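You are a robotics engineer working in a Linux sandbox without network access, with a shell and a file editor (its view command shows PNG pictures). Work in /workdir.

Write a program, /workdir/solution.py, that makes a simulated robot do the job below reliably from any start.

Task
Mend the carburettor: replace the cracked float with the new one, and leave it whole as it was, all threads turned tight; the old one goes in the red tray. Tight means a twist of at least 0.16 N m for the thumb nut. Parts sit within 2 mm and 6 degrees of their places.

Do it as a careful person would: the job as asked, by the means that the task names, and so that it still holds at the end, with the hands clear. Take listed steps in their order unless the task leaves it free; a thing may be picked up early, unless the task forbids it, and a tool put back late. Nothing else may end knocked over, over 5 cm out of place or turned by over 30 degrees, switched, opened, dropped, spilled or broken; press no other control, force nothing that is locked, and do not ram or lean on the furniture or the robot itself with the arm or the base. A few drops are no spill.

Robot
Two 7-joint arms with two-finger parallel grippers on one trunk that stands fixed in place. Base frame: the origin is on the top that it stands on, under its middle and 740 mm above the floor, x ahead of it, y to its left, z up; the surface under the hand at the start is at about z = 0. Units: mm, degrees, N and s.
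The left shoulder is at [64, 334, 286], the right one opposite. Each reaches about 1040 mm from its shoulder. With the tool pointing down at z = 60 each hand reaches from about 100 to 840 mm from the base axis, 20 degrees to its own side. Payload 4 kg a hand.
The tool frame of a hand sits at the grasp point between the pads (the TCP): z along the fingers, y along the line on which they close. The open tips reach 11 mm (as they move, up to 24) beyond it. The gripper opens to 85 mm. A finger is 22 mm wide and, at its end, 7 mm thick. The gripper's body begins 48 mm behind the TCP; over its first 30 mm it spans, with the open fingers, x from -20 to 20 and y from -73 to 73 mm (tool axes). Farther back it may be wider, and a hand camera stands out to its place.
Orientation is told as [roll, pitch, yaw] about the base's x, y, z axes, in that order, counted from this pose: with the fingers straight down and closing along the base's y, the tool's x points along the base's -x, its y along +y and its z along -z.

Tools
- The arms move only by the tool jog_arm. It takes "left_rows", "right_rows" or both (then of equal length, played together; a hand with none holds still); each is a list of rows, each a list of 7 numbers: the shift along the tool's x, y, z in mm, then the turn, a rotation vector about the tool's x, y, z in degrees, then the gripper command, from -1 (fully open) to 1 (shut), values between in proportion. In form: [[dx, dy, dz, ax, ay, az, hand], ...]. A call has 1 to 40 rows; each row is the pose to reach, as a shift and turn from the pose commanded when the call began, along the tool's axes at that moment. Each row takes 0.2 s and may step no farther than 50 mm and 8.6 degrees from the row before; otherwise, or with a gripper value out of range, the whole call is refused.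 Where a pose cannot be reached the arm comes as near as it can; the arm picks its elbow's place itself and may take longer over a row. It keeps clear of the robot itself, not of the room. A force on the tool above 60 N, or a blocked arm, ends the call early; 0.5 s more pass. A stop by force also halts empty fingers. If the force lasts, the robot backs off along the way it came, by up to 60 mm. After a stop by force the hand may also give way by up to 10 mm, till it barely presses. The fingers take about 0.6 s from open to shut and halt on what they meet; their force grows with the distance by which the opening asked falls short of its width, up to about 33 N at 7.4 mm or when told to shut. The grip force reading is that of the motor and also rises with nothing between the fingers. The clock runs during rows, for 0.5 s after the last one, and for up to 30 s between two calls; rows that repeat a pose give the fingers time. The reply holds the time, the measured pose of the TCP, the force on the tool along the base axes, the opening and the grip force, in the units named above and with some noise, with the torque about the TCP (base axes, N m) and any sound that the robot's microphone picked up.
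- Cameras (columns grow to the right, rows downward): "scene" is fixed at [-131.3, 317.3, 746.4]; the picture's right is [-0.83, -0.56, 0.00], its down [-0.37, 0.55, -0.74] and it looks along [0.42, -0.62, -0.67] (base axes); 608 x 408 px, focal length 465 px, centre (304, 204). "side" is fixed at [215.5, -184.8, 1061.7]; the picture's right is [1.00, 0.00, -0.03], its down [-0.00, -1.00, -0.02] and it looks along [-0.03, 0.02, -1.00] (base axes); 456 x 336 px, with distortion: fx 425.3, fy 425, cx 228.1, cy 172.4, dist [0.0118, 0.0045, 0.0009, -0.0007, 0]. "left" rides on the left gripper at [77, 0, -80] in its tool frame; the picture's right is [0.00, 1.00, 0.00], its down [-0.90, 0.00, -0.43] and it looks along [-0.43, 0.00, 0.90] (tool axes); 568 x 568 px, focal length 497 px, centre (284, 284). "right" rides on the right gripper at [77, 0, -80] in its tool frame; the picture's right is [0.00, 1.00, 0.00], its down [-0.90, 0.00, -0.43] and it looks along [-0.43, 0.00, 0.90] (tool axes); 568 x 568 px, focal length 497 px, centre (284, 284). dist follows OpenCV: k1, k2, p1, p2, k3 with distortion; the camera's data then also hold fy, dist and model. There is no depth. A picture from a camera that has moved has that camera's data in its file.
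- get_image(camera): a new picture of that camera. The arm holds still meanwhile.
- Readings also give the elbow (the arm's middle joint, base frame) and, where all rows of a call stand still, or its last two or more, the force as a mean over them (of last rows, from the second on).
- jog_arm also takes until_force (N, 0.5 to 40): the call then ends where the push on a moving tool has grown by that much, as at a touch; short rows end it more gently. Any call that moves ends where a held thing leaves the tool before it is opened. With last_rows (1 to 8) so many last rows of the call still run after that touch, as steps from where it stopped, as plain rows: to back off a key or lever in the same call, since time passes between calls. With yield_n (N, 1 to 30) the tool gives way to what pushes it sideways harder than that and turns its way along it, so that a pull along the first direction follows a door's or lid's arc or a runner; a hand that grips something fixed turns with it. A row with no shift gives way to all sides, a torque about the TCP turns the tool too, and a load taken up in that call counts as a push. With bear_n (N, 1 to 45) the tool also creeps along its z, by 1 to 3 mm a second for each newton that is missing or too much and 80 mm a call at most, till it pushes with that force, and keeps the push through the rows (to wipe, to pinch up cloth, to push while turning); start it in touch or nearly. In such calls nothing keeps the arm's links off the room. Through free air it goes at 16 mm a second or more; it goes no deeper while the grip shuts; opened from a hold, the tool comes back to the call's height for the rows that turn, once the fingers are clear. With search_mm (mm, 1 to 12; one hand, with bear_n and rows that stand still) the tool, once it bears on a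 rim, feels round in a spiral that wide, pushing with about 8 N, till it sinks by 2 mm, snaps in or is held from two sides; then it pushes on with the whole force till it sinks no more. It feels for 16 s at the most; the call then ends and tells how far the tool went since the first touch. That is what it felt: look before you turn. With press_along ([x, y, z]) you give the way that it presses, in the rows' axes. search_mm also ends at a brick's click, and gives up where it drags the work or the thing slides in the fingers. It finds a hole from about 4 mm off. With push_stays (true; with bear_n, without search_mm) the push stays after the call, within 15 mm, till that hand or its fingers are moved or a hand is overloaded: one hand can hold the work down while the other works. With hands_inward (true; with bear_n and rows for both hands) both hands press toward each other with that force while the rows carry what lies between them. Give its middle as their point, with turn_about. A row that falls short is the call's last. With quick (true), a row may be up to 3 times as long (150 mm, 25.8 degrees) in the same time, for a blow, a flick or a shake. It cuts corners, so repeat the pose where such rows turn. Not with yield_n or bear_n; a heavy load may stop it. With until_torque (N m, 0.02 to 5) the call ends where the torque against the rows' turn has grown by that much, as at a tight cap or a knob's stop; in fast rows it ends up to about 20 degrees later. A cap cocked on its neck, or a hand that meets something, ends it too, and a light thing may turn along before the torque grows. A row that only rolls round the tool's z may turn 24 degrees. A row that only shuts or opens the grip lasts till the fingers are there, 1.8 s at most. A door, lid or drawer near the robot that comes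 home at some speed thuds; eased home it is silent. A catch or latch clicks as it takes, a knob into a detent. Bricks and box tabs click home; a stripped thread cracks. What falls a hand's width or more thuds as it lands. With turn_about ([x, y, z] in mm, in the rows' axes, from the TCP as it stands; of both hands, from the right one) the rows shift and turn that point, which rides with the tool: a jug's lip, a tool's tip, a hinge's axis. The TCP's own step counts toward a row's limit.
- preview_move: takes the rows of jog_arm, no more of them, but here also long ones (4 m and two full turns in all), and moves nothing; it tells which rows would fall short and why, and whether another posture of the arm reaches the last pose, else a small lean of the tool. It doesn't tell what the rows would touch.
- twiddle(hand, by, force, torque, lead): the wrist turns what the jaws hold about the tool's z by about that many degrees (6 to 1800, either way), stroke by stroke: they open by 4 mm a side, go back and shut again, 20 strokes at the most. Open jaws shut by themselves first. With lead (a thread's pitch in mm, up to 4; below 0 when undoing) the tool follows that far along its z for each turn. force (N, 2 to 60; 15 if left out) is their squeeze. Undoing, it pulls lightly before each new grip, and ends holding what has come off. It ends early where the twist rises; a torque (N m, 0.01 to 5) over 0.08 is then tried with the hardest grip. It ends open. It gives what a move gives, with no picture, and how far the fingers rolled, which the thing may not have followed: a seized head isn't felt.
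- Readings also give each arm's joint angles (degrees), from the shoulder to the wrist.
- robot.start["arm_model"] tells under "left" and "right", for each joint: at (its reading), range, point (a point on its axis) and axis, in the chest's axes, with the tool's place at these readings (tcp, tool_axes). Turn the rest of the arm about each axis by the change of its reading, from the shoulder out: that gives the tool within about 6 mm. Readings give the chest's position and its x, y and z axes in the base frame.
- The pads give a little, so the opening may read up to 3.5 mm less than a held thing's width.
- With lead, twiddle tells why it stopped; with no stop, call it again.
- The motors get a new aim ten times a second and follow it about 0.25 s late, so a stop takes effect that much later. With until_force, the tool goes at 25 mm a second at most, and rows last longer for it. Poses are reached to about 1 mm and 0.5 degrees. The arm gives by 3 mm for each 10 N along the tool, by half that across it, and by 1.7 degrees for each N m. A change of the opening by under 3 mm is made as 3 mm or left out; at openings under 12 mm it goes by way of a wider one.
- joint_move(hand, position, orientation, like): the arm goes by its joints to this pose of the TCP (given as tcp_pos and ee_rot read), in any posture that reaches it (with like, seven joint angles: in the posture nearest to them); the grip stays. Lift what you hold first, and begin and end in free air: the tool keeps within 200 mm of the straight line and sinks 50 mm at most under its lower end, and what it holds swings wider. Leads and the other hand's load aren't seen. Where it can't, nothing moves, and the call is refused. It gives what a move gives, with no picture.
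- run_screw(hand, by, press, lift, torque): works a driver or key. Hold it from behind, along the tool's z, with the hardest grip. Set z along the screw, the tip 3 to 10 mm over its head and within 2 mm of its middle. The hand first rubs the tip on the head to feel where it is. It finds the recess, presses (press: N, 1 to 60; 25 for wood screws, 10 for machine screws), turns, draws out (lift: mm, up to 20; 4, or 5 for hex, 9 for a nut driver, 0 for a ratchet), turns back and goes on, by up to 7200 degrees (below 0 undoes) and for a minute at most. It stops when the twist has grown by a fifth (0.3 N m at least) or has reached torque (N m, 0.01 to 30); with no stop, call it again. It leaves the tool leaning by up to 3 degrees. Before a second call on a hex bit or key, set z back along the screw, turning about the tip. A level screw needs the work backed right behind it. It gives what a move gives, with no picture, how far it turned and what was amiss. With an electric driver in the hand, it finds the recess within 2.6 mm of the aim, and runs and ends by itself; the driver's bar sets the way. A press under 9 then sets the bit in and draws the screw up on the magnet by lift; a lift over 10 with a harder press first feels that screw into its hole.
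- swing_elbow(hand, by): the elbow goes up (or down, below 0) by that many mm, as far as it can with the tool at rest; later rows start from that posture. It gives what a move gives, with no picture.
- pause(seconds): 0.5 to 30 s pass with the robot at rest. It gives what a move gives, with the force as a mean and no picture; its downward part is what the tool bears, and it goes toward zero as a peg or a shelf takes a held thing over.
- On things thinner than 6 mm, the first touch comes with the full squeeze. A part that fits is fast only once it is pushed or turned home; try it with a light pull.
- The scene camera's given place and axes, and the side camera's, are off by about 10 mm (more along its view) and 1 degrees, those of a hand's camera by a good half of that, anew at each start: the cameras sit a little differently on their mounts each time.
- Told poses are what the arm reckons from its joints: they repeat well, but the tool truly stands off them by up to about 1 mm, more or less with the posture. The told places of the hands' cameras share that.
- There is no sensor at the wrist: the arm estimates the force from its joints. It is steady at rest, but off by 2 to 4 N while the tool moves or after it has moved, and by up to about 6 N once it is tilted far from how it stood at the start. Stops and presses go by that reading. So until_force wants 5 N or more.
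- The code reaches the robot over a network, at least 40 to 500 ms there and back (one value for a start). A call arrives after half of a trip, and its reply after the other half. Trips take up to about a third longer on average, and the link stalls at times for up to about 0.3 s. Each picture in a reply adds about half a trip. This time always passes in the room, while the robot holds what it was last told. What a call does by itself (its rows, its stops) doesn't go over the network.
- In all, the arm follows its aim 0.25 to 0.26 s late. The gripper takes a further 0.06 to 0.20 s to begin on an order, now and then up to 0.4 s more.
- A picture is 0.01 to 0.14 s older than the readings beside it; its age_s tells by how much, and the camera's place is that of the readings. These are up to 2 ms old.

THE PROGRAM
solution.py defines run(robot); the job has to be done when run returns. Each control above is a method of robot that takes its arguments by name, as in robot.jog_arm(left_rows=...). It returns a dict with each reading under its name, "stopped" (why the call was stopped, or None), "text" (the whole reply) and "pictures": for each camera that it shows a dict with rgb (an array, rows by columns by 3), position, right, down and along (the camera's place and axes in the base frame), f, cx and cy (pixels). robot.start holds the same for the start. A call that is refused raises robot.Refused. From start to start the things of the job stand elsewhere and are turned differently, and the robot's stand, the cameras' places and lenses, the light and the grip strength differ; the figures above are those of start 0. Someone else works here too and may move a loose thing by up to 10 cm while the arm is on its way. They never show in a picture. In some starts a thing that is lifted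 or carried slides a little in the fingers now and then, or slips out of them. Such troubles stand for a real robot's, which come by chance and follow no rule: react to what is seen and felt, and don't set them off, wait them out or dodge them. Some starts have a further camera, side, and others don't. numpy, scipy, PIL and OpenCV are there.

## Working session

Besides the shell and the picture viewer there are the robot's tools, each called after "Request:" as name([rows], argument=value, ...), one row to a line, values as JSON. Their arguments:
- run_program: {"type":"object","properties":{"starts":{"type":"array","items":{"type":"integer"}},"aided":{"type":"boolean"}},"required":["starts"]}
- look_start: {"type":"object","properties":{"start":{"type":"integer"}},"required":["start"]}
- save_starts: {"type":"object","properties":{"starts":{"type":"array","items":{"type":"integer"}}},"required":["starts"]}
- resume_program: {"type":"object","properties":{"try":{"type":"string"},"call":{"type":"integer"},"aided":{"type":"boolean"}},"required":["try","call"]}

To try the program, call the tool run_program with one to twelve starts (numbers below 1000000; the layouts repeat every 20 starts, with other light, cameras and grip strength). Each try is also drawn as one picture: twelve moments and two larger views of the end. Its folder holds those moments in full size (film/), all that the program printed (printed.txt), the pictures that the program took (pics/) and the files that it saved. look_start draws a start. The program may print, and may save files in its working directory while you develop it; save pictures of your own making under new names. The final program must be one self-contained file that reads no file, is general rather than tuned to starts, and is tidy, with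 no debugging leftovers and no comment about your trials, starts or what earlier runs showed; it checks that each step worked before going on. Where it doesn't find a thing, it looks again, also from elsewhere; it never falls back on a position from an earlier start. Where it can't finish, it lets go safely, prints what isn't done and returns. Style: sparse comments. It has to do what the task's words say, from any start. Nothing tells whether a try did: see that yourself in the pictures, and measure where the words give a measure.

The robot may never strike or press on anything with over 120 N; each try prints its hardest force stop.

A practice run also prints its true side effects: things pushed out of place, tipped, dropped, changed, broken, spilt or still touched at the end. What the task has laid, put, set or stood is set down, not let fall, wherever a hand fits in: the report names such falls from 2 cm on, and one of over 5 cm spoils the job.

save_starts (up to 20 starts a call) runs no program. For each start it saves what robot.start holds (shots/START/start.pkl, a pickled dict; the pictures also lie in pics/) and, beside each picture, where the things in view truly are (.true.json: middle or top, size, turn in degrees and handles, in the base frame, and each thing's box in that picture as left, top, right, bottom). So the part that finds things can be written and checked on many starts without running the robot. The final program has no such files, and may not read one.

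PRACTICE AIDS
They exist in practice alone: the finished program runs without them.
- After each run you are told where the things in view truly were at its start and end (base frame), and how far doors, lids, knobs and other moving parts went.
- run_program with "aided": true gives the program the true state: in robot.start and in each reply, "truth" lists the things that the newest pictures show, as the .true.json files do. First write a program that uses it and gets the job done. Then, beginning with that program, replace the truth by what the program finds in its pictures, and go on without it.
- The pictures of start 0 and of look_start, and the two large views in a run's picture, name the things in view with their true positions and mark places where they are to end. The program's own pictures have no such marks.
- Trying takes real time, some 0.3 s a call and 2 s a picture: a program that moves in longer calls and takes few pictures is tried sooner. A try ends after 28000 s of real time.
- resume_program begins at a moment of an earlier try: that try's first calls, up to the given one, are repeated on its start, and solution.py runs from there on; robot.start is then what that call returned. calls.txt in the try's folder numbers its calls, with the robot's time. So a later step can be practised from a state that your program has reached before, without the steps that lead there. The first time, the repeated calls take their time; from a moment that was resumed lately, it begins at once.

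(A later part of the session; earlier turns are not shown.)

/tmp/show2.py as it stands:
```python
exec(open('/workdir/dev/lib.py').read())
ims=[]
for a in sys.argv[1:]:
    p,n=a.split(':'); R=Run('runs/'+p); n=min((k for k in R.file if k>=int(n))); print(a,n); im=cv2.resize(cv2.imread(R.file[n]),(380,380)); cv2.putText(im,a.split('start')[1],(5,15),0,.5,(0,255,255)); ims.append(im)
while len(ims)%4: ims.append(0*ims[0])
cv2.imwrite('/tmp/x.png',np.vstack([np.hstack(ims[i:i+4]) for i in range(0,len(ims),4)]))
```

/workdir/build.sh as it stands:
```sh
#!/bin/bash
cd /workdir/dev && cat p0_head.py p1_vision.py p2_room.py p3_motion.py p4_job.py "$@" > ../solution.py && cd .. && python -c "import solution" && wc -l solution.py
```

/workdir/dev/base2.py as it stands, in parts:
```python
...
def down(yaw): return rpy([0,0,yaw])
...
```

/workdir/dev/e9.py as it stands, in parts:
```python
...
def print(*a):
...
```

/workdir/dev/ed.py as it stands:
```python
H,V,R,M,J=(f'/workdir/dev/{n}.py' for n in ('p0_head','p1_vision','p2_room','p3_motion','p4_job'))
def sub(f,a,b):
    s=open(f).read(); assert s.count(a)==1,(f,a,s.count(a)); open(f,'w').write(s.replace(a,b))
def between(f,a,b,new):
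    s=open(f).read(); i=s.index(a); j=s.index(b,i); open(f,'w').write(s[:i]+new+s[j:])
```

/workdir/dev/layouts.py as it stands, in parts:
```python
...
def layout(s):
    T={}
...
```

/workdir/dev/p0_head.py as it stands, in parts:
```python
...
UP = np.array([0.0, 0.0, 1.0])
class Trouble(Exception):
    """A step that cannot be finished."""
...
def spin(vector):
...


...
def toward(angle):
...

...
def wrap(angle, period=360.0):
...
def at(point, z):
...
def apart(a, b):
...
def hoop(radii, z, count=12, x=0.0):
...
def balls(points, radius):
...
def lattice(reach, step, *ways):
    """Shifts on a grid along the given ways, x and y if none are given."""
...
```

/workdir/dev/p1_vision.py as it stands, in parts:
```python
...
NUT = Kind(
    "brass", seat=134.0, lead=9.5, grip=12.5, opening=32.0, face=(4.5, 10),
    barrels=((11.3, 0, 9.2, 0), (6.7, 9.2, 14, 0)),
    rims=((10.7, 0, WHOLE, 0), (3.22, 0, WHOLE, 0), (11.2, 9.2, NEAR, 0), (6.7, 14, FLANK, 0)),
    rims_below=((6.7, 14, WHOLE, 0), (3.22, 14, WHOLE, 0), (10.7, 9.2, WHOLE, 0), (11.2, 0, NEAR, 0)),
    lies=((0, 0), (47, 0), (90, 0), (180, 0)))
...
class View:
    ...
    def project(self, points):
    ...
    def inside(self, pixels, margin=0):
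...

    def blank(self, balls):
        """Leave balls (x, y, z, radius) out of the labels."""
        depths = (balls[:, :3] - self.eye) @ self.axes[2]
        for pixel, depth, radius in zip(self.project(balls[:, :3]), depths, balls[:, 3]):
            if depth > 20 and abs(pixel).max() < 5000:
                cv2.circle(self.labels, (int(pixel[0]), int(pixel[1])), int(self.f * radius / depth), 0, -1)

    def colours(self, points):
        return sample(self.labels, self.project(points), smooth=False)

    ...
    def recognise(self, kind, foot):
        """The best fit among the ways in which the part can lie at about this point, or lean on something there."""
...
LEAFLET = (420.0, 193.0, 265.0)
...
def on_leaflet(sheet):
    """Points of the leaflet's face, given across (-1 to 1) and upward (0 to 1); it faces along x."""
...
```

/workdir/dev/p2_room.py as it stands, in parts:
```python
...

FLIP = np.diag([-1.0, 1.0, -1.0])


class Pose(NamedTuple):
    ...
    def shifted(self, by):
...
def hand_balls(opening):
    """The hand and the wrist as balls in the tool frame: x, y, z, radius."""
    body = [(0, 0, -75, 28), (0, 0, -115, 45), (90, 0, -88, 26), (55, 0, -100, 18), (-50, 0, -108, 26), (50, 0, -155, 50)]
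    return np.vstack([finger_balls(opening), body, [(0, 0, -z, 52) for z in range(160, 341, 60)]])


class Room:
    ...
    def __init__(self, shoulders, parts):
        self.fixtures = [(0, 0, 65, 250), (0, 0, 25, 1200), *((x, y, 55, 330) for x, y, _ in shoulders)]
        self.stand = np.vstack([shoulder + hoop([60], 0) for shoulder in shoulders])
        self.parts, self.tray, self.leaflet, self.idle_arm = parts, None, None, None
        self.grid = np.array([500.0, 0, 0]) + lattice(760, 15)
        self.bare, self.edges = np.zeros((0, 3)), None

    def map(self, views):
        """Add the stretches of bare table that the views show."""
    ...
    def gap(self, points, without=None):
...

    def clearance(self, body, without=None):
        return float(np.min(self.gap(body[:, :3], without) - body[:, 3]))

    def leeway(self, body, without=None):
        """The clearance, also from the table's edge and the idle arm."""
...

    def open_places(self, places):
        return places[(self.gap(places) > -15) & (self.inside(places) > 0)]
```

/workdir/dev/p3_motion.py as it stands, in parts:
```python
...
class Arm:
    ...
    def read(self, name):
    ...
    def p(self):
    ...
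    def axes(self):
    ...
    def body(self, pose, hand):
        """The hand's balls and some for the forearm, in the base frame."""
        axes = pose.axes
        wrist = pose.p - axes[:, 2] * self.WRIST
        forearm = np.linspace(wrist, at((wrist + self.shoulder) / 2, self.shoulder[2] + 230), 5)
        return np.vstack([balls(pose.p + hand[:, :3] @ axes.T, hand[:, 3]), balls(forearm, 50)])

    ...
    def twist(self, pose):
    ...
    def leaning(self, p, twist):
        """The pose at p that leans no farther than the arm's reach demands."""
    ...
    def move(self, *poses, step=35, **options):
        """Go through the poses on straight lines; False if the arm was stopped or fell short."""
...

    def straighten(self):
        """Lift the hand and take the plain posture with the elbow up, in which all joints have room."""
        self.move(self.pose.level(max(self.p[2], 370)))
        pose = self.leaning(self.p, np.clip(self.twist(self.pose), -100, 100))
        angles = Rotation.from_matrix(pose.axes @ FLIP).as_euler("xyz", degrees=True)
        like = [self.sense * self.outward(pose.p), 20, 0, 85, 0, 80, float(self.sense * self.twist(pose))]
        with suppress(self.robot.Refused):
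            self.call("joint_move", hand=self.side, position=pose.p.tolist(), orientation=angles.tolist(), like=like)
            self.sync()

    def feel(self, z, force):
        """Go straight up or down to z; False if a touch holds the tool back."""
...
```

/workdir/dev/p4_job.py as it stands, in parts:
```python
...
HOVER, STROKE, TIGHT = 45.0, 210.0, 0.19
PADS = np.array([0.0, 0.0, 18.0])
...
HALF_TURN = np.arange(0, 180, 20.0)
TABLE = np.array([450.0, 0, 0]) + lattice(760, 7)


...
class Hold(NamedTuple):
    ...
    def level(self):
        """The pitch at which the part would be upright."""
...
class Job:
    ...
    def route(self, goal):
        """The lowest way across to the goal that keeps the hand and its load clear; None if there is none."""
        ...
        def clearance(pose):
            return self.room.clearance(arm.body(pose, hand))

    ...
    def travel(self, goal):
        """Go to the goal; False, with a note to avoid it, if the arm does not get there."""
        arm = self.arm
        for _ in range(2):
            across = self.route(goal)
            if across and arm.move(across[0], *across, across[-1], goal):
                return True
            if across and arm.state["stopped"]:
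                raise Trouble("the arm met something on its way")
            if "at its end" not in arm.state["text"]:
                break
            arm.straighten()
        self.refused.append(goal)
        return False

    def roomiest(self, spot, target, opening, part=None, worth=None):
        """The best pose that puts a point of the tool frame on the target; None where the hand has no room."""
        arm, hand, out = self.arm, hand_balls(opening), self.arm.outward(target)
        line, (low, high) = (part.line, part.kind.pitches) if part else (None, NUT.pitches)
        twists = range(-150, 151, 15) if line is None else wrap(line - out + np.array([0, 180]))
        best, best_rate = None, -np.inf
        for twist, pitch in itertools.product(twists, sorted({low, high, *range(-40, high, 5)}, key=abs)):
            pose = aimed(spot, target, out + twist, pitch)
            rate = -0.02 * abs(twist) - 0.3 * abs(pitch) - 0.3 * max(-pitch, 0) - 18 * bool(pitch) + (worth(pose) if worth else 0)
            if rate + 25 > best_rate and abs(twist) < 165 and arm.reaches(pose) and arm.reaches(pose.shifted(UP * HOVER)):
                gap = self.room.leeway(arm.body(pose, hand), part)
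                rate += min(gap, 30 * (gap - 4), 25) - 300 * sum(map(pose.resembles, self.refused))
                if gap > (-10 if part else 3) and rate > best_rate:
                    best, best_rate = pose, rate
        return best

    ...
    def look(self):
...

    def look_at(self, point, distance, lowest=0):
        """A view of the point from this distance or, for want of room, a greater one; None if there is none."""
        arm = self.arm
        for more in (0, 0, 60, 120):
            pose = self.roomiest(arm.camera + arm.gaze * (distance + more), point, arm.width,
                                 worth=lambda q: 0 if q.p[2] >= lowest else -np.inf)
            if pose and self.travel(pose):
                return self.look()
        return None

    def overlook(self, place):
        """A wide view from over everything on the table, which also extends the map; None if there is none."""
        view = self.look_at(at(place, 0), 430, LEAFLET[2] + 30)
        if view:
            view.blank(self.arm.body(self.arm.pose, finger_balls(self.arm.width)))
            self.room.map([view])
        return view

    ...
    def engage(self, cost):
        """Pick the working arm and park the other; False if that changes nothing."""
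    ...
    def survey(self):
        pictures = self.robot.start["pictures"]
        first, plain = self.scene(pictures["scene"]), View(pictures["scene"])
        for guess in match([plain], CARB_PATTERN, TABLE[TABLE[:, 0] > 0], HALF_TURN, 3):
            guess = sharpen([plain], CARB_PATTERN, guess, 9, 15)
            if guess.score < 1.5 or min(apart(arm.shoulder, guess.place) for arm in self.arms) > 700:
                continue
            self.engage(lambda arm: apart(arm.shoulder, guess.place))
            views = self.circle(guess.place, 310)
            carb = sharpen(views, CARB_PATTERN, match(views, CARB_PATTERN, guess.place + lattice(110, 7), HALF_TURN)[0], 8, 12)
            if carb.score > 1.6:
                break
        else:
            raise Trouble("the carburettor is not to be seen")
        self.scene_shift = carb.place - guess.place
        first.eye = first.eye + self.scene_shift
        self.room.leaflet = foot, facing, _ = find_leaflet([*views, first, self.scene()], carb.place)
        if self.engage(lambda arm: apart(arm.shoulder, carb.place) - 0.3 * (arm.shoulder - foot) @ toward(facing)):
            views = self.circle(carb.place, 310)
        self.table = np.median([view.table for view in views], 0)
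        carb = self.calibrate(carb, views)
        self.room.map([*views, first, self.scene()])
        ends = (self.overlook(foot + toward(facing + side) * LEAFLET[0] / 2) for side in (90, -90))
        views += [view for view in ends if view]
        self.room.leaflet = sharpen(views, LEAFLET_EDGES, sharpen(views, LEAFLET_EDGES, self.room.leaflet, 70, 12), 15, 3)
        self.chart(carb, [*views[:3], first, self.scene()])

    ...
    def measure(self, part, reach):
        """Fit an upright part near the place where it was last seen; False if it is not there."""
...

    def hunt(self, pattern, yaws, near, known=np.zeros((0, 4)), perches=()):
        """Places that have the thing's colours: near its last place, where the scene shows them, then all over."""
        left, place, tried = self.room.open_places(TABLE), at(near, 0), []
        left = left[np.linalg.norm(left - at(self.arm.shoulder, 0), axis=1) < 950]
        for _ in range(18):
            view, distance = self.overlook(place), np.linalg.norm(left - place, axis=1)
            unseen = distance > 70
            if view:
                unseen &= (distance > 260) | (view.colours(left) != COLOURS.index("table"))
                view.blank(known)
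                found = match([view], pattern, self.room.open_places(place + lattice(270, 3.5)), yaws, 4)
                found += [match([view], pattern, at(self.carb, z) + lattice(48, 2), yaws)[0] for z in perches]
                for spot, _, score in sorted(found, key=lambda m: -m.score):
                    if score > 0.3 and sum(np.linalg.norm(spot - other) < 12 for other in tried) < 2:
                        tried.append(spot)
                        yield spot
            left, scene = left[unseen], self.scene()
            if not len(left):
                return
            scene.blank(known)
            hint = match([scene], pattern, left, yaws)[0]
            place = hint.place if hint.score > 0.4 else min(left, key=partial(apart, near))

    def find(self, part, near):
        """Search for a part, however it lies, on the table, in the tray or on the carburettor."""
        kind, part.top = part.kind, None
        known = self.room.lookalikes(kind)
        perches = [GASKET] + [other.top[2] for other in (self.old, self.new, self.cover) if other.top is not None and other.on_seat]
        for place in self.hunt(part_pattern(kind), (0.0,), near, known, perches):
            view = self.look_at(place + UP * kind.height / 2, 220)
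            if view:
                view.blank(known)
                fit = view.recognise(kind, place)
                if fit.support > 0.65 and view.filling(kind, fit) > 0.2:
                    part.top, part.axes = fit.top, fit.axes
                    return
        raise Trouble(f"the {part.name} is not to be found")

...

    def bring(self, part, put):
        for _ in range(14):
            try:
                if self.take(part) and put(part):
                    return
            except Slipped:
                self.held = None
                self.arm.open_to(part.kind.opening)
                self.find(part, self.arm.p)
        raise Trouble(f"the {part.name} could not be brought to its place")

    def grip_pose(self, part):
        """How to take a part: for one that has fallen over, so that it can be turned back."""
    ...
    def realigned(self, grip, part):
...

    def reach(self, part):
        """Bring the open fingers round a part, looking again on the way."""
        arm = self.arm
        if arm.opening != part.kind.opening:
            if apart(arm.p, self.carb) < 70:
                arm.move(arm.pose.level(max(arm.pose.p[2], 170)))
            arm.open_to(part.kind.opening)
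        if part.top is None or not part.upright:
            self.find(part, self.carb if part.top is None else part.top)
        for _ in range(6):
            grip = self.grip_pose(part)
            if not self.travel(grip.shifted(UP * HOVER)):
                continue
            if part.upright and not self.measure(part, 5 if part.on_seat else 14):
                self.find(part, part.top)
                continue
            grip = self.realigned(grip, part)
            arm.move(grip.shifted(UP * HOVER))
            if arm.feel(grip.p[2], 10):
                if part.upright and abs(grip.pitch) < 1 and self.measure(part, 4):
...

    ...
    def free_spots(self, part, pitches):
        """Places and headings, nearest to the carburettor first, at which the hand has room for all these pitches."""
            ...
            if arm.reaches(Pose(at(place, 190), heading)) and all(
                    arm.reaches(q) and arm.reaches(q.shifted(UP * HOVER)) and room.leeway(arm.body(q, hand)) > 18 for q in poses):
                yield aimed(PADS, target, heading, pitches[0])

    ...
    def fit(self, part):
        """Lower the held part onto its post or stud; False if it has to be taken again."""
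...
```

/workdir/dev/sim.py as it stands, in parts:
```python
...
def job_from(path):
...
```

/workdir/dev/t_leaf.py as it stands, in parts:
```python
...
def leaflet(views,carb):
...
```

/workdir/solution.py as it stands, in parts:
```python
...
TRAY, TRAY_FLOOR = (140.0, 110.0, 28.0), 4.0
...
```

View /workdir/start0/pics/000_scene.png

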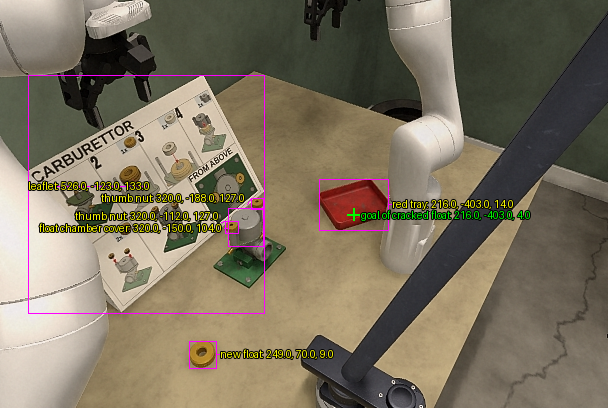

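```bash
cd /workdir && for s in 60 61 62 64 66 68 70 71; do echo "== $s"; grep -n -B7 "FAILED" runs/023_start$s/notes.txt | grep -E "< find|recognise" | head -2 | cut -c1-230; done
```

```text
== 60
342- 514 1073.1       . recognise [  52.2 -288.2    0. ] F[  23.5 -294.5   28.2] t90 s0.47
344- 519 1096.3       . recognise [  15. -340.    0.] F[  43.2 -321.4   28.2] t90 s0.66
== 61
500- 669 1166.8       . recognise [-43.7  25.7   0. ] F[-37.1  34.8  22.7] t90 s0.97
501- 669 1166.8     < find baffle ring [-54.2  25.7  13.5] -> None top [-37.1  34.8  22.7] tilt 90 line 89.7533195527982 
== 62
474- 717 1327.9       . recognise [  51.  -276.5    0. ] F[  54.9 -287.7   13.5] t90 s0.46
476- 721 1346.6       . recognise [  23.  -346.5    0. ] F[  19.5 -338.1   13.5] t90 s0.76
== 64
101- 226  428.4     . recognise [516.5  56.    0. ] F[516.6  53.3  25.3] t0 s1.00
102- 226  428.4   < find second nut [516.5  59.7 182.1] -> None top [516.6  53.3  25.3] tilt 0 line None true [517.0, 52.0, 15.0] yaw 137.0 tilt 0
== 66
295- 461  839.9       . recognise [ -35.4 -371.4    0. ] F[ -19.5 -363.9   28.2] t90 s0.68
296- 461  839.9     < find cover [  32.8 -350.4   28.2] -> None top [ -19.5 -363.9   28.2] tilt 90 line 81.63700608189927 true [240.0, -128.0, 28.0] yaw -158.0 tilt 90
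== 68
334- 475  951.9       . recognise [  61.5 -287.     0. ] F[  52.6 -279.1   13.5] t90 s0.39
336- 479  967.3       . recognise [  26.5 -308.     0. ] F[  14.2 -299.5   13.5] t90 s0.68
== 70
215- 414 1007.0       . recognise [  10.8 -360.5    0. ] F[ -22.3 -357.2   28.2] t90 s0.63
217- 418 1025.2       . recognise [  19.5 -330.8    0. ] F[  34.3 -308.9   28.2] t90 s0.67
== 71
253- 381  837.9       . recognise [  39.8 -446.     0. ] F[  39.6 -437.6   13.5] t90 s0.79
254- 381  837.9     < find baffle ring [   8.3 -302.5   13.5] -> None top [  39.6 -437.6   13.5] tilt 90 line 149.09125837909602 true [487.0, -175.0, 14.0] yaw -68.0 tilt 90
```

```bash
cd /workdir && python /tmp/show2.py 023_start60:517 023_start61:666 023_start62:719 023_start64:224 023_start66:459 023_start68:477 023_start70:416 023_start71:379
```

```text
023_start60:517 519
023_start61:666 666
023_start62:719 721
023_start64:224 226
023_start66:459 461
023_start68:477 479
023_start70:416 418
023_start71:379 381
```

View /tmp/x.png

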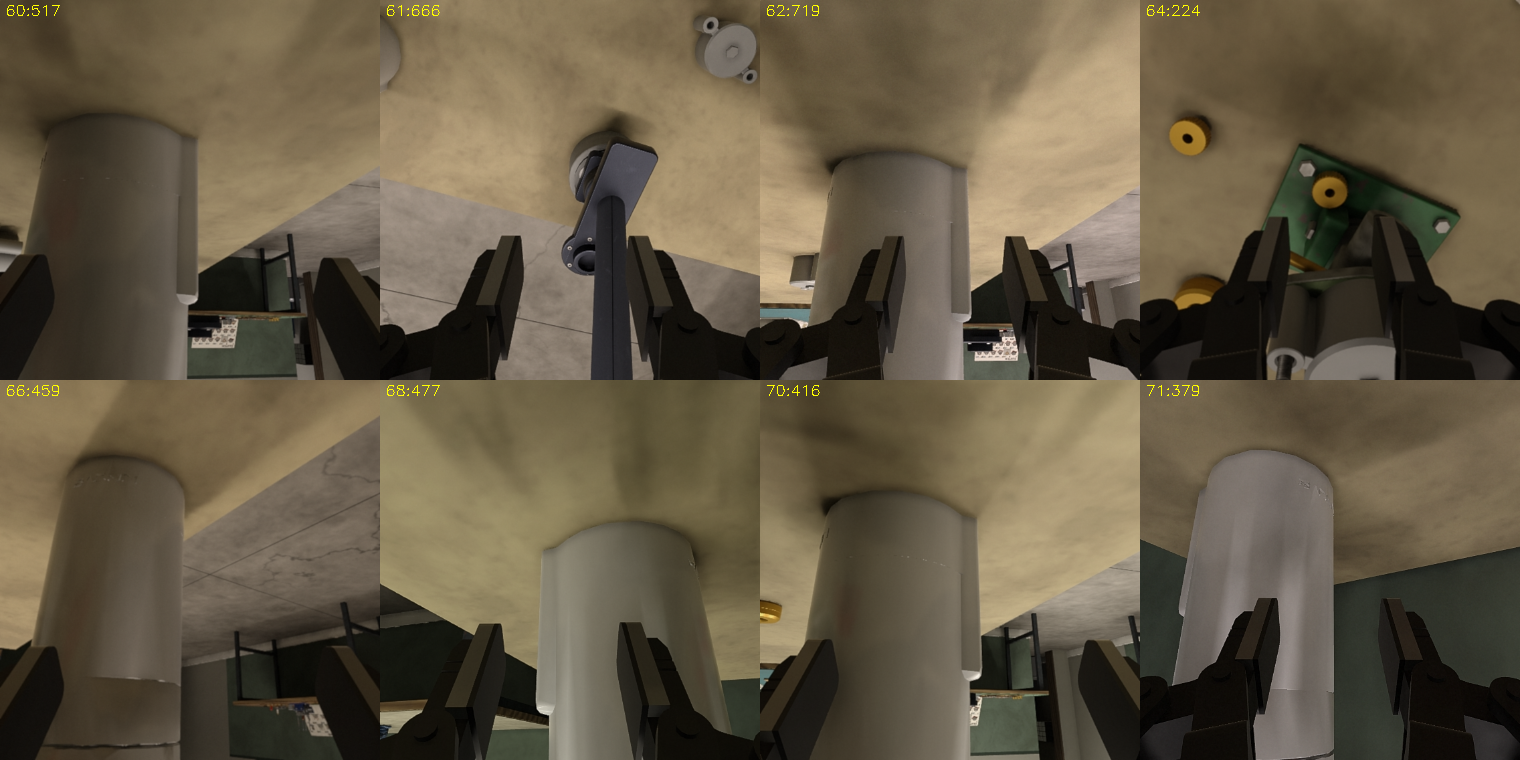

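```bash
cd /workdir && awk '$1>=480 && $1<=520' runs/023_start64/notes.txt | cut -c1-330 | head -60
```

```text
 480  901.9       ! jog_arm right hand out of reach, approached as far as the arm can: row 1 (row 1: the arm would meet the other arm; short by 18.0 mm and 3.0 degrees)
 480  901.9       . travel P[ 604.9 -266.4  351.3] h112 l5 p-5 -> False at [134.4 281.8 333. ] err [0. 0. 0.] tw -105 w 40.0 F [ 3.4  0.4 -2.9] g 0.0 J [ 88  46  24  33 -21 102 -98]
 481  902.7       ! jog_arm right hand out of reach, approached as far as the arm can: row 1 (row 1: the arm would meet the other arm; short by 28.0 mm and 3.0 degrees)
 481  902.7       . travel P[ 540.5 -321.5  417.7] h142 l0 p0 -> False at [134.4 281.8 333. ] err [0. 0. 0.] tw -105 w 40.0 F [ 3.4  0.4 -2.8] g 0.1 J [ 88  46  24  33 -21 102 -98]
 483  904.1       ! jog_arm right hand out of reach, approached as far as the arm can: row 3 (row 3: the arm would meet the other arm; short by 0.0 mm and 3.0 degrees)
 483  904.1       . travel P[ 184.7 -308.9  302.6] h-128 l45 p45 -> False at [134.4 281.8 333. ] err [0. 0. 0.] tw -105 w 40.0 F [ 3.4  0.4 -2.9] g 0.0 J [ 88  46  24  33 -21 102 -98]
 484  905.4       ! jog_arm right hand out of reach, approached as far as the arm can: row 3 (row 3: the arm would meet the other arm; short by 0.0 mm and 3.0 degrees)
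 484  905.4       . travel P[ 228.4 -367.9  302.6] h-158 l45 p45 -> False at [134.4 281.8 333. ] err [0. 0. 0.] tw -105 w 40.0 F [ 3.4  0.4 -2.9] g 0.2 J [ 88  46  24  33 -21 102 -98]
 485  906.2       ! jog_arm right hand out of reach, approached as far as the arm can: row 1 (row 1: the arm would meet the other arm; short by 3.0 mm and 0.0 degrees)
 485  906.2       . travel P[ 171.7 -239.4  336.3] h67 l10 p-10 -> False at [134.4 281.8 333.1] err [0. 0. 0.] tw -105 w 40.0 F [ 3.4  0.5 -2.9] g 0.1 J [ 88  46  24  33 -21 102 -98]
 486  907.1       ! jog_arm right hand out of reach, approached as far as the arm can: row 1 (row 1: the arm would meet the other arm; short by 28.0 mm and 3.0 degrees)
 486  907.1       . travel P[ 244.6 -358.5  417.7] h22 l0 p0 -> False at [134.4 281.8 333. ] err [0. 0. 0.] tw -105 w 40.0 F [ 3.4  0.4 -2.9] g 0.1 J [ 88  46  24  33 -21 102 -98]
 487  907.1       . travel P[ 42.7 217.  336.8] h112 l52 p52 -> False at [134.4 281.8 333. ] err [0. 0. 0.] tw -105 w 40.0 F [ 3.4  0.4 -2.9] g 0.1 J [ 88  46  24  33 -21 102 -98]
 488  908.2       ! jog_arm right hand out of reach, approached as far as the arm can: row 1 (row 1: the arm would meet the other arm; short by 32.0 mm and 4.0 degrees)
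 488  908.2       . travel P[127.2 197.4 364.5] h-53 l15 p-15 -> False at [134.4 281.8 333. ] err [0. 0. 0.] tw -105 w 40.0 F [ 3.4  0.5 -3. ] g 0.1 J [ 88  46  24  33 -21 102 -98]
 490  909.6       ! jog_arm right hand out of reach, approached as far as the arm can: row 3 (row 3: the arm would meet the other arm; short by 0.0 mm and 3.0 degrees)
 490  909.6       . travel P[105.3 233.1 302.6] h104 l45 p45 -> False at [134.4 281.8 333. ] err [0. 0. 0.] tw -105 w 40.0 F [ 3.5  0.4 -3. ] g 0.1 J [ 88  46  24  33 -21 102 -98]
 491  910.9       ! jog_arm right hand out of reach, approached as far as the arm can: row 3 (row 3: the arm would meet the other arm; short by 0.0 mm and 3.0 degrees)
 491  910.9       . travel P[169.8 268.2 302.6] h134 l45 p45 -> False at [134.4 281.8 333. ] err [0. 0. 0.] tw -105 w 40.0 F [ 3.4  0.4 -2.9] g 0.1 J [ 88  46  24  33 -21 102 -98]
 492  911.7       ! jog_arm right hand out of reach, approached as far as the arm can: row 1 (row 1: the arm would meet the other arm; short by 19.0 mm and 2.0 degrees)
 492  911.7       . travel P[134.2 256.2 371.8] h119 l40 p40 -> False at [134.4 281.8 333. ] err [0. 0. 0.] tw -105 w 40.0 F [ 3.4  0.4 -3. ] g 0.1 J [ 88  46  24  33 -21 102 -98]
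 493  912.4       ! jog_arm right hand out of reach, approached as far as the arm can: row 1 (row 1: the arm would meet the other arm; short by 26.0 mm and 3.0 degrees)
 493  912.4       . travel P[233.2 206.3 385.2] h-46 l10 p-10 -> False at [134.4 281.8 333. ] err [0. 0. 0.] tw -105 w 40.0 F [ 3.4  0.4 -3. ] g 0.0 J [ 88  46  24  33 -21 102 -98]
 495  913.5       ! jog_arm right hand out of reach, approached as far as the arm can: row 1 (row 1: the arm would meet the other arm; short by 20.0 mm and 2.0 degrees)
 495  913.5       . travel P[109.8 250.8 302.6] h140 l45 p45 -> False at [134.4 281.8 333. ] err [0. 0. 0.] tw -105 w 40.0 F [ 3.4  0.4 -3. ] g 0.1 J [ 88  46  24  33 -21 102 -98]
 495  913.5       . travel P[ 49.3 209.3 302.6] h110 l45 p45 -> False at [134.4 281.8 333. ] err [0. 0. 0.] tw -105 w 40.0 F [ 3.4  0.4 -3. ] g 0.1 J [ 88  46  24  33 -21 102 -98]
 496  914.8       ! jog_arm right hand out of reach, approached as far as the arm can: row 3 (row 3: the arm would meet the other arm; short by 0.0 mm and 3.0 degrees)
 496  914.8       . travel P[146.7 138.2 299. ] h-55 l20 p-20 -> False at [134.4 281.8 333. ] err [0. 0. 0.] tw -105 w 40.0 F [ 3.4  0.5 -3. ] g 0.2 J [ 88  46  24  33 -21 102 -98]
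 496  914.8       . travel P[ 50.3 205.6 429.8] h110 l40 p40 -> False at [134.4 281.8 333. ] err [0. 0. 0.] tw -105 w 40.0 F [ 3.4  0.5 -3. ] g 0.2 J [ 88  46  24  33 -21 102 -98]
 498  916.3       ! jog_arm right hand out of reach, approached as far as the arm can: row 3 (row 3: the arm would meet the other arm; short by 0.0 mm and 3.0 degrees)
 498  916.3       . travel P[235.1 250.5 315. ] h-61 l25 p-25 -> False at [134.4 281.8 333.1] err [0. 0. 0.] tw -105 w 40.0 F [ 3.4  0.4 -3. ] g 0.0 J [ 88  46  24  33 -21 102 -98]
 500  917.6       ! jog_arm right hand out of reach, approached as far as the arm can: row 3 (row 3: the arm would meet the other arm; short by 0.0 mm and 3.0 degrees)
 500  917.6       . travel P[166.6 221.  309.3] h-48 l0 p0 -> False at [134.4 281.8 333. ] err [0. 0. 0.] tw -105 w 40.0 F [ 3.4  0.5 -3. ] g 0.1 J [ 88  46  24  33 -21 102 -98]
 501  918.9       ! jog_arm right hand out of reach, approached as far as the arm can: row 3 (row 3: the arm would meet the other arm; short by 0.0 mm and 3.0 degrees)
 501  918.9       . travel P[121.4 162.  302.6] h102 l45 p45 -> False at [134.4 281.8 333.1] err [0. 0. 0.] tw -105 w 40.0 F [ 3.4  0.5 -3. ] g 0.0 J [ 88  46  24  33 -21 102 -98]
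 502  919.7       ! jog_arm right hand out of reach, approached as far as the arm can: row 1 (row 1: the arm would meet the other arm; short by 3.0 mm and 0.0 degrees)
 502  919.7       . travel P[224.9 156.5 336.3] h-48 l10 p-10 -> False at [134.4 281.8 333.1] err [0. 0. 0.] tw -105 w 40.0 F [ 3.4  0.4 -2.9] g 0.1 J [ 88  46  24  33 -21 102 -98]
 503  920.5       ! jog_arm right hand out of reach, approached as far as the arm can: row 1 (row 1: the arm would meet the other arm; short by 28.0 mm and 3.0 degrees)
 503  920.5       . travel P[167.2 158.8 417.7] h-63 l0 p0 -> False at [134.4 281.8 333. ] err [0. 0. 0.] tw -105 w 40.0 F [ 3.4  0.4 -3. ] g 0.0 J [ 88  46  24  33 -21 102 -98]
 505  921.9       ! jog_arm right hand out of reach, approached as far as the arm can: row 3 (row 3: the arm would meet the other arm; short by 0.0 mm and 3.0 degrees)
 505  921.9       . travel P[291.1 236.7 315. ] h-67 l25 p-25 -> False at [134.4 281.8 333. ] err [0. 0. 0.] tw -105 w 40.0 F [ 3.4  0.4 -3. ] g 0.0 J [ 88  46  24  33 -21 102 -98]
 507  923.3       ! jog_arm right hand out of reach, approached as far as the arm can: row 3 (row 3: the arm would meet the other arm; short by 0.0 mm and 3.0 degrees)
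 507  923.3       . travel P[319.6 294.2 299. ] h-72 l20 p-20 -> False at [134.4 281.8 333.1] err [0. 0. 0.] tw -105 w 40.0 F [ 3.4  0.3 -2.9] g 0.2 J [ 88  46  24  33 -21 102 -98]
 508  924.5       ! jog_arm right hand out of reach, approached as far as the arm can: row 3 (row 3: the arm would meet the other arm; short by 0.0 mm and 3.0 degrees)
 508  924.5       . travel P[342.  226.7 315. ] h-72 l25 p-25 -> False at [134.4 281.8 333. ] err [0. 0. 0.] tw -105 w 40.0 F [ 3.5  0.3 -3. ] g 0.1 J [ 88  46  24  33 -21 102 -98]
 509  924.5     x find baffle ring [ 33.3 430.8  13.5] Trouble('the baffle ring is not to be found')
 509  924.5   x take baffle ring Trouble('the baffle ring is not to be found')
 509  924.5 x bring baffle ring f Trouble('the baffle ring is not to be found')
 509  924.5 FAILED baffle ring the baffle ring is not to be found
 509  924.5 > withdraw 
 510  925.5   ! jog_arm right hand out of reach, approached as far as the arm can: row 1 (row 1: the arm would meet the other arm; short by 23.0 mm and 0.0 degrees)
 510  925.5 < withdraw  -> None 
 510  925.5 > bring cover f
 510  925.5   > take cover
 512  928.2     ! jog_arm right hand out of reach, approached as far as the arm can: row 3 (row 3: the arm would meet the other arm; short by 0.0 mm and 3.0 degrees)
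 512  928.2     . travel P[ 560.4 -150.1   83. ] h20 l0 p0 -> False at [134.4 281.9 332.9] err [0. 0. 0.] tw -105 w 85.3 F [ 3.4  0.3 -2.9] g 0.1 J [ 88  46  24  33 -21 102 -98]
 513  929.4     ! jog_arm right hand out of reach, approached as far as the arm can: row 3 (row 3: the arm would meet the other arm; short by 0.0 mm and 3.0 degrees)
 513  929.4     . travel P[ 552.  -153.2   85.7] h20 l30 p30 -> False at [134.4 281.9 332.9] err [0. 0. 0.] tw -105 w 85.3 F [ 3.4  0.3 -2.9] g 0.0 J [ 88  46  24  33 -21 102 -98]
 514  930.6     ! jog_arm right hand out of reach, approached as far as the arm can: row 3 (row 3: the arm would meet the other arm; short by 0.0 mm and 3.0 degrees)
 514  930.6     . travel P[ 568.9 -147.    85.7] h20 l30 p-30 -> False at [134.4 281.9 332.9] err [0. 0. 0.] tw -105 w 85.3 F [ 3.4  0.3 -2.9] g 0.0 J [ 88  46  24  33 -21 102 -98]
```

```bash
cd /workdir && grep -h "^ *[0-9]* .*! " runs/02[123]_*/notes.txt | grep -v "thud\|rose to the torque" | sed 's/^ *[0-9]* *[0-9.]* *//' | sed 's/[0-9][0-9.]*/N/g' | cut -c1-200 | sort | uniq -c | sort -rn | head -30
```

```text
    322 ! jog_arm stops so far: N
     83 ! jog_arm right hand out of reach, approached as far as the arm can: row N (row N: the arm would meet the other arm; short by N mm and N degrees)
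      8 ! jog_arm right hand out of reach, approached as far as the arm can: row N (row N: the arm would meet the robot's body; short by N mm and N degrees)
      7 ! jog_arm right hand out of reach, approached as far as the arm can: row N (row N: the arm would meet the other arm; short by N mm and N degrees) | stops so far: N
      7 ! jog_arm left hand out of reach, approached as far as the arm can: row N (row N: the arm would meet the other arm; short by N mm and N degrees)
      4 ! jog_arm stopped in row N (right hand): the held thing left the tool; the commanded pose is now the measured one
      4 ! jog_arm right hand out of reach, approached as far as the arm can: row N (row N: joint N at its end (N is at the shoulder); short by N mm and N degrees)
      4 ! jog_arm left hand out of reach, approached as far as the arm can: row N (row N: the arm would meet the robot's body; short by N mm and N degrees)
      3 ! jog_arm right hand out of reach, approached as far as the arm can: row N (row N: joint N, N at its end (N is at the shoulder); short by N mm and N degrees)
      2 ! jog_arm stops so far: N | stopped in row N (right hand): the arm was blocked (hand on something outside); the commanded pose is now the measured one
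      1 ! jog_arm the right forearm leant on something, up to N N
      1 ! jog_arm stops so far: N, the hardest at N N | stopped in row N (right hand): the force on the tool passed its limit at N N (the readings are from after the stop); the commanded pose is now the measu
      1 ! jog_arm stops so far: N, the hardest at N N
      1 ! jog_arm stops so far: N | stopped in row N (right hand): the arm was blocked; the commanded pose is now the measured one
```

```bash
cd /workdir && cp -r dev /tmp/dev_backup_$(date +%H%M) && cat > /tmp/e1.py <<'EOF'
exec(open('/workdir/dev/ed.py').read())
between(V,'    def blank(self, balls):','    def colours(self','''    def blank(self, shapes, margin=0.0):
        """Leave shapes out of the labels. A shape is a ball (x, y, z, radius) or the hull of several."""
        for shape in map(np.atleast_2d, shapes):
            shape = shape[(shape[:, :3] - self.eye) @ self.axes[2] > 20]
            rims = shape[:, None, :3] + (shape[:, None, 3:] + margin) * (hoop([1.03], 0) @ self.axes)
            if len(shape):
                cv2.fillConvexPoly(self.labels, cv2.convexHull(self.project(rims).reshape(-1, 2).astype(np.int32)), 0)

''')
sub(R,'''[(0, 0, -z, 52) for z in range(160, 341, 60)]])''','''[(0, 0, -z, 52) for z in (160, 220, 340)], [(0, 0, -300, 72)]])''')
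sub(R,'''        self.fixtures = [(0, 0, 65, 250), (0, 0, 25, 1200), *((x, y, 55, 330) for x, y, _ in shoulders)]
        self.stand = np.vstack([shoulder + hoop([60], 0) for shoulder in shoulders])
        self.parts, self.tray, self.leaflet, self.idle_arm = parts, None, None, None
''','''        self.bases = np.array([np.zeros(3), *(at(shoulder, 0) for shoulder in shoulders)])
        self.fixtures = [(0, 0, 65, 250), (0, 0, 45, 1200), *((x, y, 55, 330) for x, y, _ in shoulders)]
        self.stand = np.vstack([shoulder + hoop([60], 0) for shoulder in shoulders])
        self.parts, self.tray, self.leaflet, self.idle_arm = parts, None, None, None
''')
between(R,'    def clearance(self, body','    def open_places','''    def clearances(self, body, without=None):
        """How far each ball keeps from the things on the table and from the idle arm."""
        idle = np.min(cdist(body[:, :3], self.idle_arm[:, :3]) - self.idle_arm[:, 3], 1) - 12
        return np.minimum(self.gap(body[:, :3], without), idle) - body[:, 3]

    def leeways(self, body, without=None):
        """The clearances, also from the table's edge."""
        return np.minimum(self.clearances(body, without), self.inside(body) - body[:, 3])

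    def lookalikes(self, kind):
        """The shapes of the known things that could be taken for a lost part."""
        sheet = on_leaflet(itertools.product(np.linspace(-1, 1, 8), np.linspace(0.03, 1, 6)))
        known = [balls(self.leaflet.place + sheet @ spin(UP * self.leaflet.yaw).T, 7), *self.idle_arm]
        known += [balls(np.linspace(base + 30 * UP, base + 450 * UP, 9), 62) for base in self.bases]
        for part in self.parts:
            if part.top is not None and part.kind.colour == kind.colour and (part.kind is NUT or not part.on_seat):
                known.append(balls(part.top + part.kind.shell @ part.axes.T, 2.5))
        return known

''')
sub(R,'''        return places[(self.gap(places) > -15) & (self.inside(places) > 0)]''','''        return places[(self.gap(places) > -25) & (self.inside(places) > 0) & (places[:, 0] > 30)]

    def station(self, place, shoulder):
        """The nearest place to this one that the arm can well look down on."""
        roomy = (TABLE[:, 0] > 170) & (cdist(TABLE, self.bases).min(1) > 230) & (np.linalg.norm(TABLE - shoulder, axis=1) < 850)
        return TABLE[roomy][np.argmin(np.linalg.norm(TABLE[roomy] - at(place, 0), axis=1))]''')
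sub(R,'''FLIP = np.diag([-1.0, 1.0, -1.0])
''','''FLIP = np.diag([-1.0, 1.0, -1.0])
TABLE = np.array([450.0, 0, 0]) + lattice(760, 7)
''')
sub(J,'''TABLE = np.array([450.0, 0, 0]) + lattice(760, 7)
''','')
sub(M,'''balls(forearm, 50)])''','''balls(forearm, 58)])''')
sub(M,'''    def straighten(self):
        """Lift the hand and take the plain posture with the elbow up, in which all joints have room."""
        self.move(self.pose.level(max(self.p[2], 370)))
        pose = self.leaning(self.p, np.clip(self.twist(self.pose), -100, 100))
''','''    def straighten(self, shift=0.0):
        """Lift the hand and take the plain posture with the elbow up, in which all joints have room."""
        self.move(self.pose.level(max(self.p[2], 370)))
        pose = self.leaning(at(self.p + shift, max(self.p[2], 370)), np.clip(self.twist(self.pose), -100, 100))
''')
sub(J,'''            return self.room.clearance(arm.body(pose, hand))''','''            return self.room.clearances(arm.body(pose, hand)).min()''')
between(J,'''            across = self.route(goal)
''','''        self.refused.append(goal)''','''            across = self.route(goal)
            if across is None:
                break
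            if arm.move(across[0], *across, across[-1], goal):
                return True
            if arm.state["stopped"]:
                raise Trouble("the arm met something on its way")
            arm.straighten(np.clip(self.carb - arm.p, -110, 110))
''')
sub(J,'''        best, best_rate = None, -np.inf
''','''        needed = min(-10, self.room.gap(target[None], part)[0] - 22) if part else 3
        best, best_rate = None, -np.inf
''')
between(J,'''                gap = self.room.leeway(arm.body(pose, hand), part)''','''                    best, best_rate = pose, rate''','''                gaps = self.room.leeways(arm.body(pose, hand), part)
                rate += min(gaps.min(), 25) + 10 * np.minimum(gaps - 4, 0).sum() - 1000 * sum(map(pose.resembles, self.refused))
                if gaps.min() > needed and rate > best_rate:
''')
sub(J,'room.leeway(arm.body(q, hand)) > 18','room.leeways(arm.body(q, hand)).min() > 18')
between(J,'    def look_at(self','    def overlook','''    def look_at(self, point, distance, worth=None):
        """A view of the point from this distance or, for want of room, a greater one; None if there is none."""
        arm = self.arm
        for more in (0, 0, 60, 120):
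            pose = self.roomiest(arm.camera + arm.gaze * (distance + more), point, arm.width, worth=worth)
            if pose and self.travel(pose):
                return self.look()
        return None

''')
sub(J,'''        view = self.look_at(at(place, 0), 430, LEAFLET[2] + 30)''','''        view = self.look_at(self.room.station(place, self.arm.shoulder), 430, lambda q: 0 if q.p[2] > LEAFLET[2] + 30 else -np.inf)''')
sub(J,'''            self.engage(lambda arm: apart(arm.shoulder, guess.place))
''','''            self.carb = guess.place
            self.engage(lambda arm: apart(arm.shoulder, guess.place))
''')
sub(J,'known=np.zeros((0, 4)), perches=()):','known=(), perches=()):')
sub(J,'scene.blank(known)','scene.blank(known, 8)')
between(J,'''            view = self.look_at(place + UP * kind.height / 2, 220)''','''        raise Trouble(f"the {part.name} is not to be found")''','''            for fit in self.close_looks(kind, place, known):
                if fit.support > 0.58:
                    part.top, part.axes = fit.top, fit.axes
                    return
                if fit.support < 0.35:
                    break
''')
sub(J,'''    def find(self, part, near):''','''    def close_looks(self, kind, place, known):
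        """Fits of a part at this place, seen from one side and then from another."""
        headings = []
        for _ in range(2):
            view = self.look_at(place + UP * kind.height / 2, max(220, 9 * kind.extent),
                                lambda q: -40 * sum(abs(wrap(q.heading - other)) < 80 for other in headings))
            if view is None:
                return
            headings.append(self.arm.pose.heading)
            view.blank(known)
            yield view.recognise(kind, place)

    def find(self, part, near):''')
sub(J,'''    def bring(self, part, put):
''','''    def bring(self, part, put):
        self.refused = []
''')
between(J,'''            grip = self.grip_pose(part)
''','''            if arm.feel(grip.p[2], 10):''','''            grip, before = self.grip_pose(part), part.top
            hover = self.headroom(grip, part)
            if not self.travel(grip.shifted(hover)):
                self.refused.append(grip)
                continue
            if part.upright and not self.measure(part, 5 if part.on_seat else 14):
                self.find(part, part.top)
                if apart(before, part.top) < 8:
                    self.refused.append(grip)
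                continue
            grip = self.realigned(grip, part)
            arm.move(grip.shifted(hover))
''')
sub(J,'''            arm.move(grip.shifted(UP * HOVER))
            self.refused.append(grip)''','''            arm.move(grip.shifted(hover))
            self.refused.append(grip)''')
sub(J,'''    def reach(self, part):''','''    def headroom(self, grip, part):
        """The lift over a grip from which on the hand has to feel its way down."""
        hand, lifts = hand_balls(part.kind.opening), UP * np.arange(HOVER, 150, 15)[:, None]
        clear = (lift for lift in lifts if self.room.clearances(self.arm.body(grip.shifted(lift), hand), part).min() > 0)
        return lifts[0] if part.on_seat else next(clear, lifts[0])

    def reach(self, part):''')
EOF
python /tmp/e1.py && ./build.sh spy.py drill.py && grep -n "leeway\|clearance" dev/*.py | grep -v "^dev/p" | head
```

```text
1503 solution.py
dev/e9.py:48:        return max(c, key=lambda q: min(room.clearance(arm, q, opening, without), 30) - abs(arm.twist(q)) * .02)
dev/e9.py:58:            arm.move(high(arm.pose), high(g), high(g, 120)); pic('float_hi'); show(arm, f'hi clr {room.clearance(arm, g, 60, ["flo"]):.0f} {where()}')
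dev/e9.py:89:    arm.move(high(arm.pose), high(g)); pic('tray'); show(arm, f'tray clr {room.clearance(arm, g, 56, ["tray"]):.0f} {[t["centre"] for t in truth(spy, "red tray")]}')
```

```bash
cd /workdir && cat > /tmp/t1.py <<'EOF'
exec(open('/workdir/dev/sim.py').read())
import time
seen=set()
for path in sorted(glob.glob('runs/02[0123]_*'),reverse=True):
    n=int(path.split('start')[-1])%20
    if n in seen: continue
    try: J=job_from(path)
    except Exception as e: continue
    seen.add(n); arm=J.arm; t0=time.process_time()
    g=J.grip_pose(J.new); h=J.headroom(g,J.new)
    tp=J.roomiest(PADS, at(J.room.tray.place, TRAY_FLOOR + 26) - PADS, 58)
    arm.pose=J.cover.seat.level(190); arm.opening=58
    r1=J.route(g.shifted(h)); r2=J.route(tp.shifted(UP*55))
    sp=next(J.free_spots(J.cover,[0.0]))
    # nut on plate
    res=[]
    for a in range(0,360,60):
        nut=J.nuts[0]; keep=nut.top; nut.top=at(J.carb+toward(a)*40,20)
        try:
            q=J.grip_pose(nut); res.append(f"{q.pitch:.0f}/{wrap(q.heading-a):.0f}/{J.headroom(q,nut)[2]:.0f}")
        except Trouble: res.append('X')
        nut.top=keep
    print(n,arm.side,f"new p{g.pitch:.0f} tw{arm.twist(g):.0f} gap{J.room.leeways(arm.body(g,hand_balls(58)),J.new).min():.0f} h{h[2]:.0f} tray p{tp.pitch:.0f} gap{J.room.leeways(arm.body(tp,hand_balls(58))).min():.0f} routes {r1 and r1[0].p[2]} {r2 and r2[0].p[2]} spot {apart(sp.p,J.carb):.0f}",' '.join(res),f"cpu{time.process_time()-t0:.1f}")
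EOF
python /tmp/t1.py
```

```text
11 left new p0 tw0 gap100 h45 tray p0 gap15 routes 190.0 190.0 spot 155 35/-139/120 52/178/75 52/176/75 52/-173/75 52/171/75 -15/-22/120 cpu1.5
10 right new p-5 tw45 gap26 h45 tray p-5 gap14 routes 190.0 190.0 spot 153 52/166/75 52/-173/120 52/177/120 35/144/120 52/-134/135 52/177/135 cpu1.4
9 right new p0 tw-75 gap11 h45 tray p20 gap13 routes 190.0 190.0 spot 156 50/159/75 -30/13/75 45/-164/75 52/-180/75 52/-169/75 52/173/75 cpu1.6
8 right new p0 tw0 gap87 h45 tray p-10 gap14 routes 190.0 190.0 spot 154 45/-179/75 52/-172/120 52/177/120 35/144/120 52/-134/135 52/178/135 cpu1.4
7 right new p0 tw0 gap13 h45 tray p25 gap12 routes 190.0 190.0 spot 155 40/-177/75 52/-156/120 50/179/45 -25/-1/45 52/-128/135 52/-178/135 cpu1.5
6 right new p0 tw-15 gap27 h45 tray p0 gap16 routes 190.0 190.0 spot 154 52/-173/120 -42/-3/75 50/167/120 -20/2/45 -10/27/120 52/171/135 cpu1.5
5 right new p0 tw-30 gap29 h45 tray p-20 gap14 routes 190.0 190.0 spot 154 45/173/75 52/-180/120 52/-176/120 40/136/120 52/-143/135 52/-176/135 cpu1.3
4 right new p0 tw-30 gap24 h45 tray p0 gap15 routes 190.0 190.0 spot 156 35/138/120 -15/22/120 52/-171/75 52/173/75 52/-176/75 52/-178/75 cpu1.4
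3 right new p0 tw0 gap4 h45 tray p25 gap11 routes 240.0 190.0 spot 155 40/178/75 52/-161/120 52/174/120 -25/-21/45 5/16/135 52/-170/135 cpu1.5
2 right new p0 tw0 gap66 h45 tray p10 gap14 routes 190.0 190.0 spot 155 45/173/75 52/-167/120 52/-177/120 -30/-14/75 52/-141/135 52/-175/135 cpu1.5
1 right new p0 tw0 gap62 h45 tray p0 gap16 routes 190.0 190.0 spot 154 50/-179/75 52/-173/120 52/177/120 35/144/120 52/-134/135 52/177/135 cpu1.3
0 right new p0 tw0 gap92 h45 tray p-20 gap13 routes 190.0 190.0 spot 155 35/-179/75 52/-173/120 52/177/120 35/144/120 52/-134/135 52/177/135 cpu1.3
17 right new p0 tw0 gap22 h45 tray p15 gap14 routes 190.0 190.0 spot 155 52/178/75 52/-161/120 52/174/120 -25/-21/45 5/16/135 52/-170/135 cpu1.4
16 right new p0 tw-15 gap33 h45 tray p20 gap13 routes 190.0 190.0 spot 153 52/153/120 50/-156/120 52/164/120 -25/-1/45 52/-128/135 52/-178/135 cpu1.5
15 right new p0 tw45 gap9 h45 tray p0 gap15 routes 190.0 190.0 spot 153 45/156/120 52/-152/120 52/168/120 -30/-44/120 52/-128/135 52/-178/135 cpu1.1
14 left new p15 tw0 gap103 h45 tray p0 gap14 routes 190.0 190.0 spot 153 45/-152/120 52/-180/75 52/178/75 52/173/75 52/-174/75 45/144/120 cpu1.4
13 right new p0 tw45 gap28 h45 tray p10 gap11 routes 190.0 190.0 spot 154 50/159/75 -30/13/75 52/-179/75 52/-180/75 52/-169/75 52/173/75 cpu1.5
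12 right new p0 tw60 gap9 h45 tray p-5 gap15 routes 190.0 190.0 spot 161 40/172/75 52/-167/120 52/-177/120 -30/-14/75 52/-141/135 52/-175/135 cpu1.4
19 right new p0 tw0 gap28 h45 tray p0 gap16 routes 190.0 190.0 spot 155 35/139/120 20/-143/120 45/-171/75 52/173/75 52/-176/75 52/-178/75 cpu1.3
18 right new p0 tw0 gap42 h45 tray p0 gap16 routes 190.0 190.0 spot 153 52/177/75 52/-177/120 52/-174/120 -42/-26/120 52/-153/135 52/-171/135 cpu1.4
```

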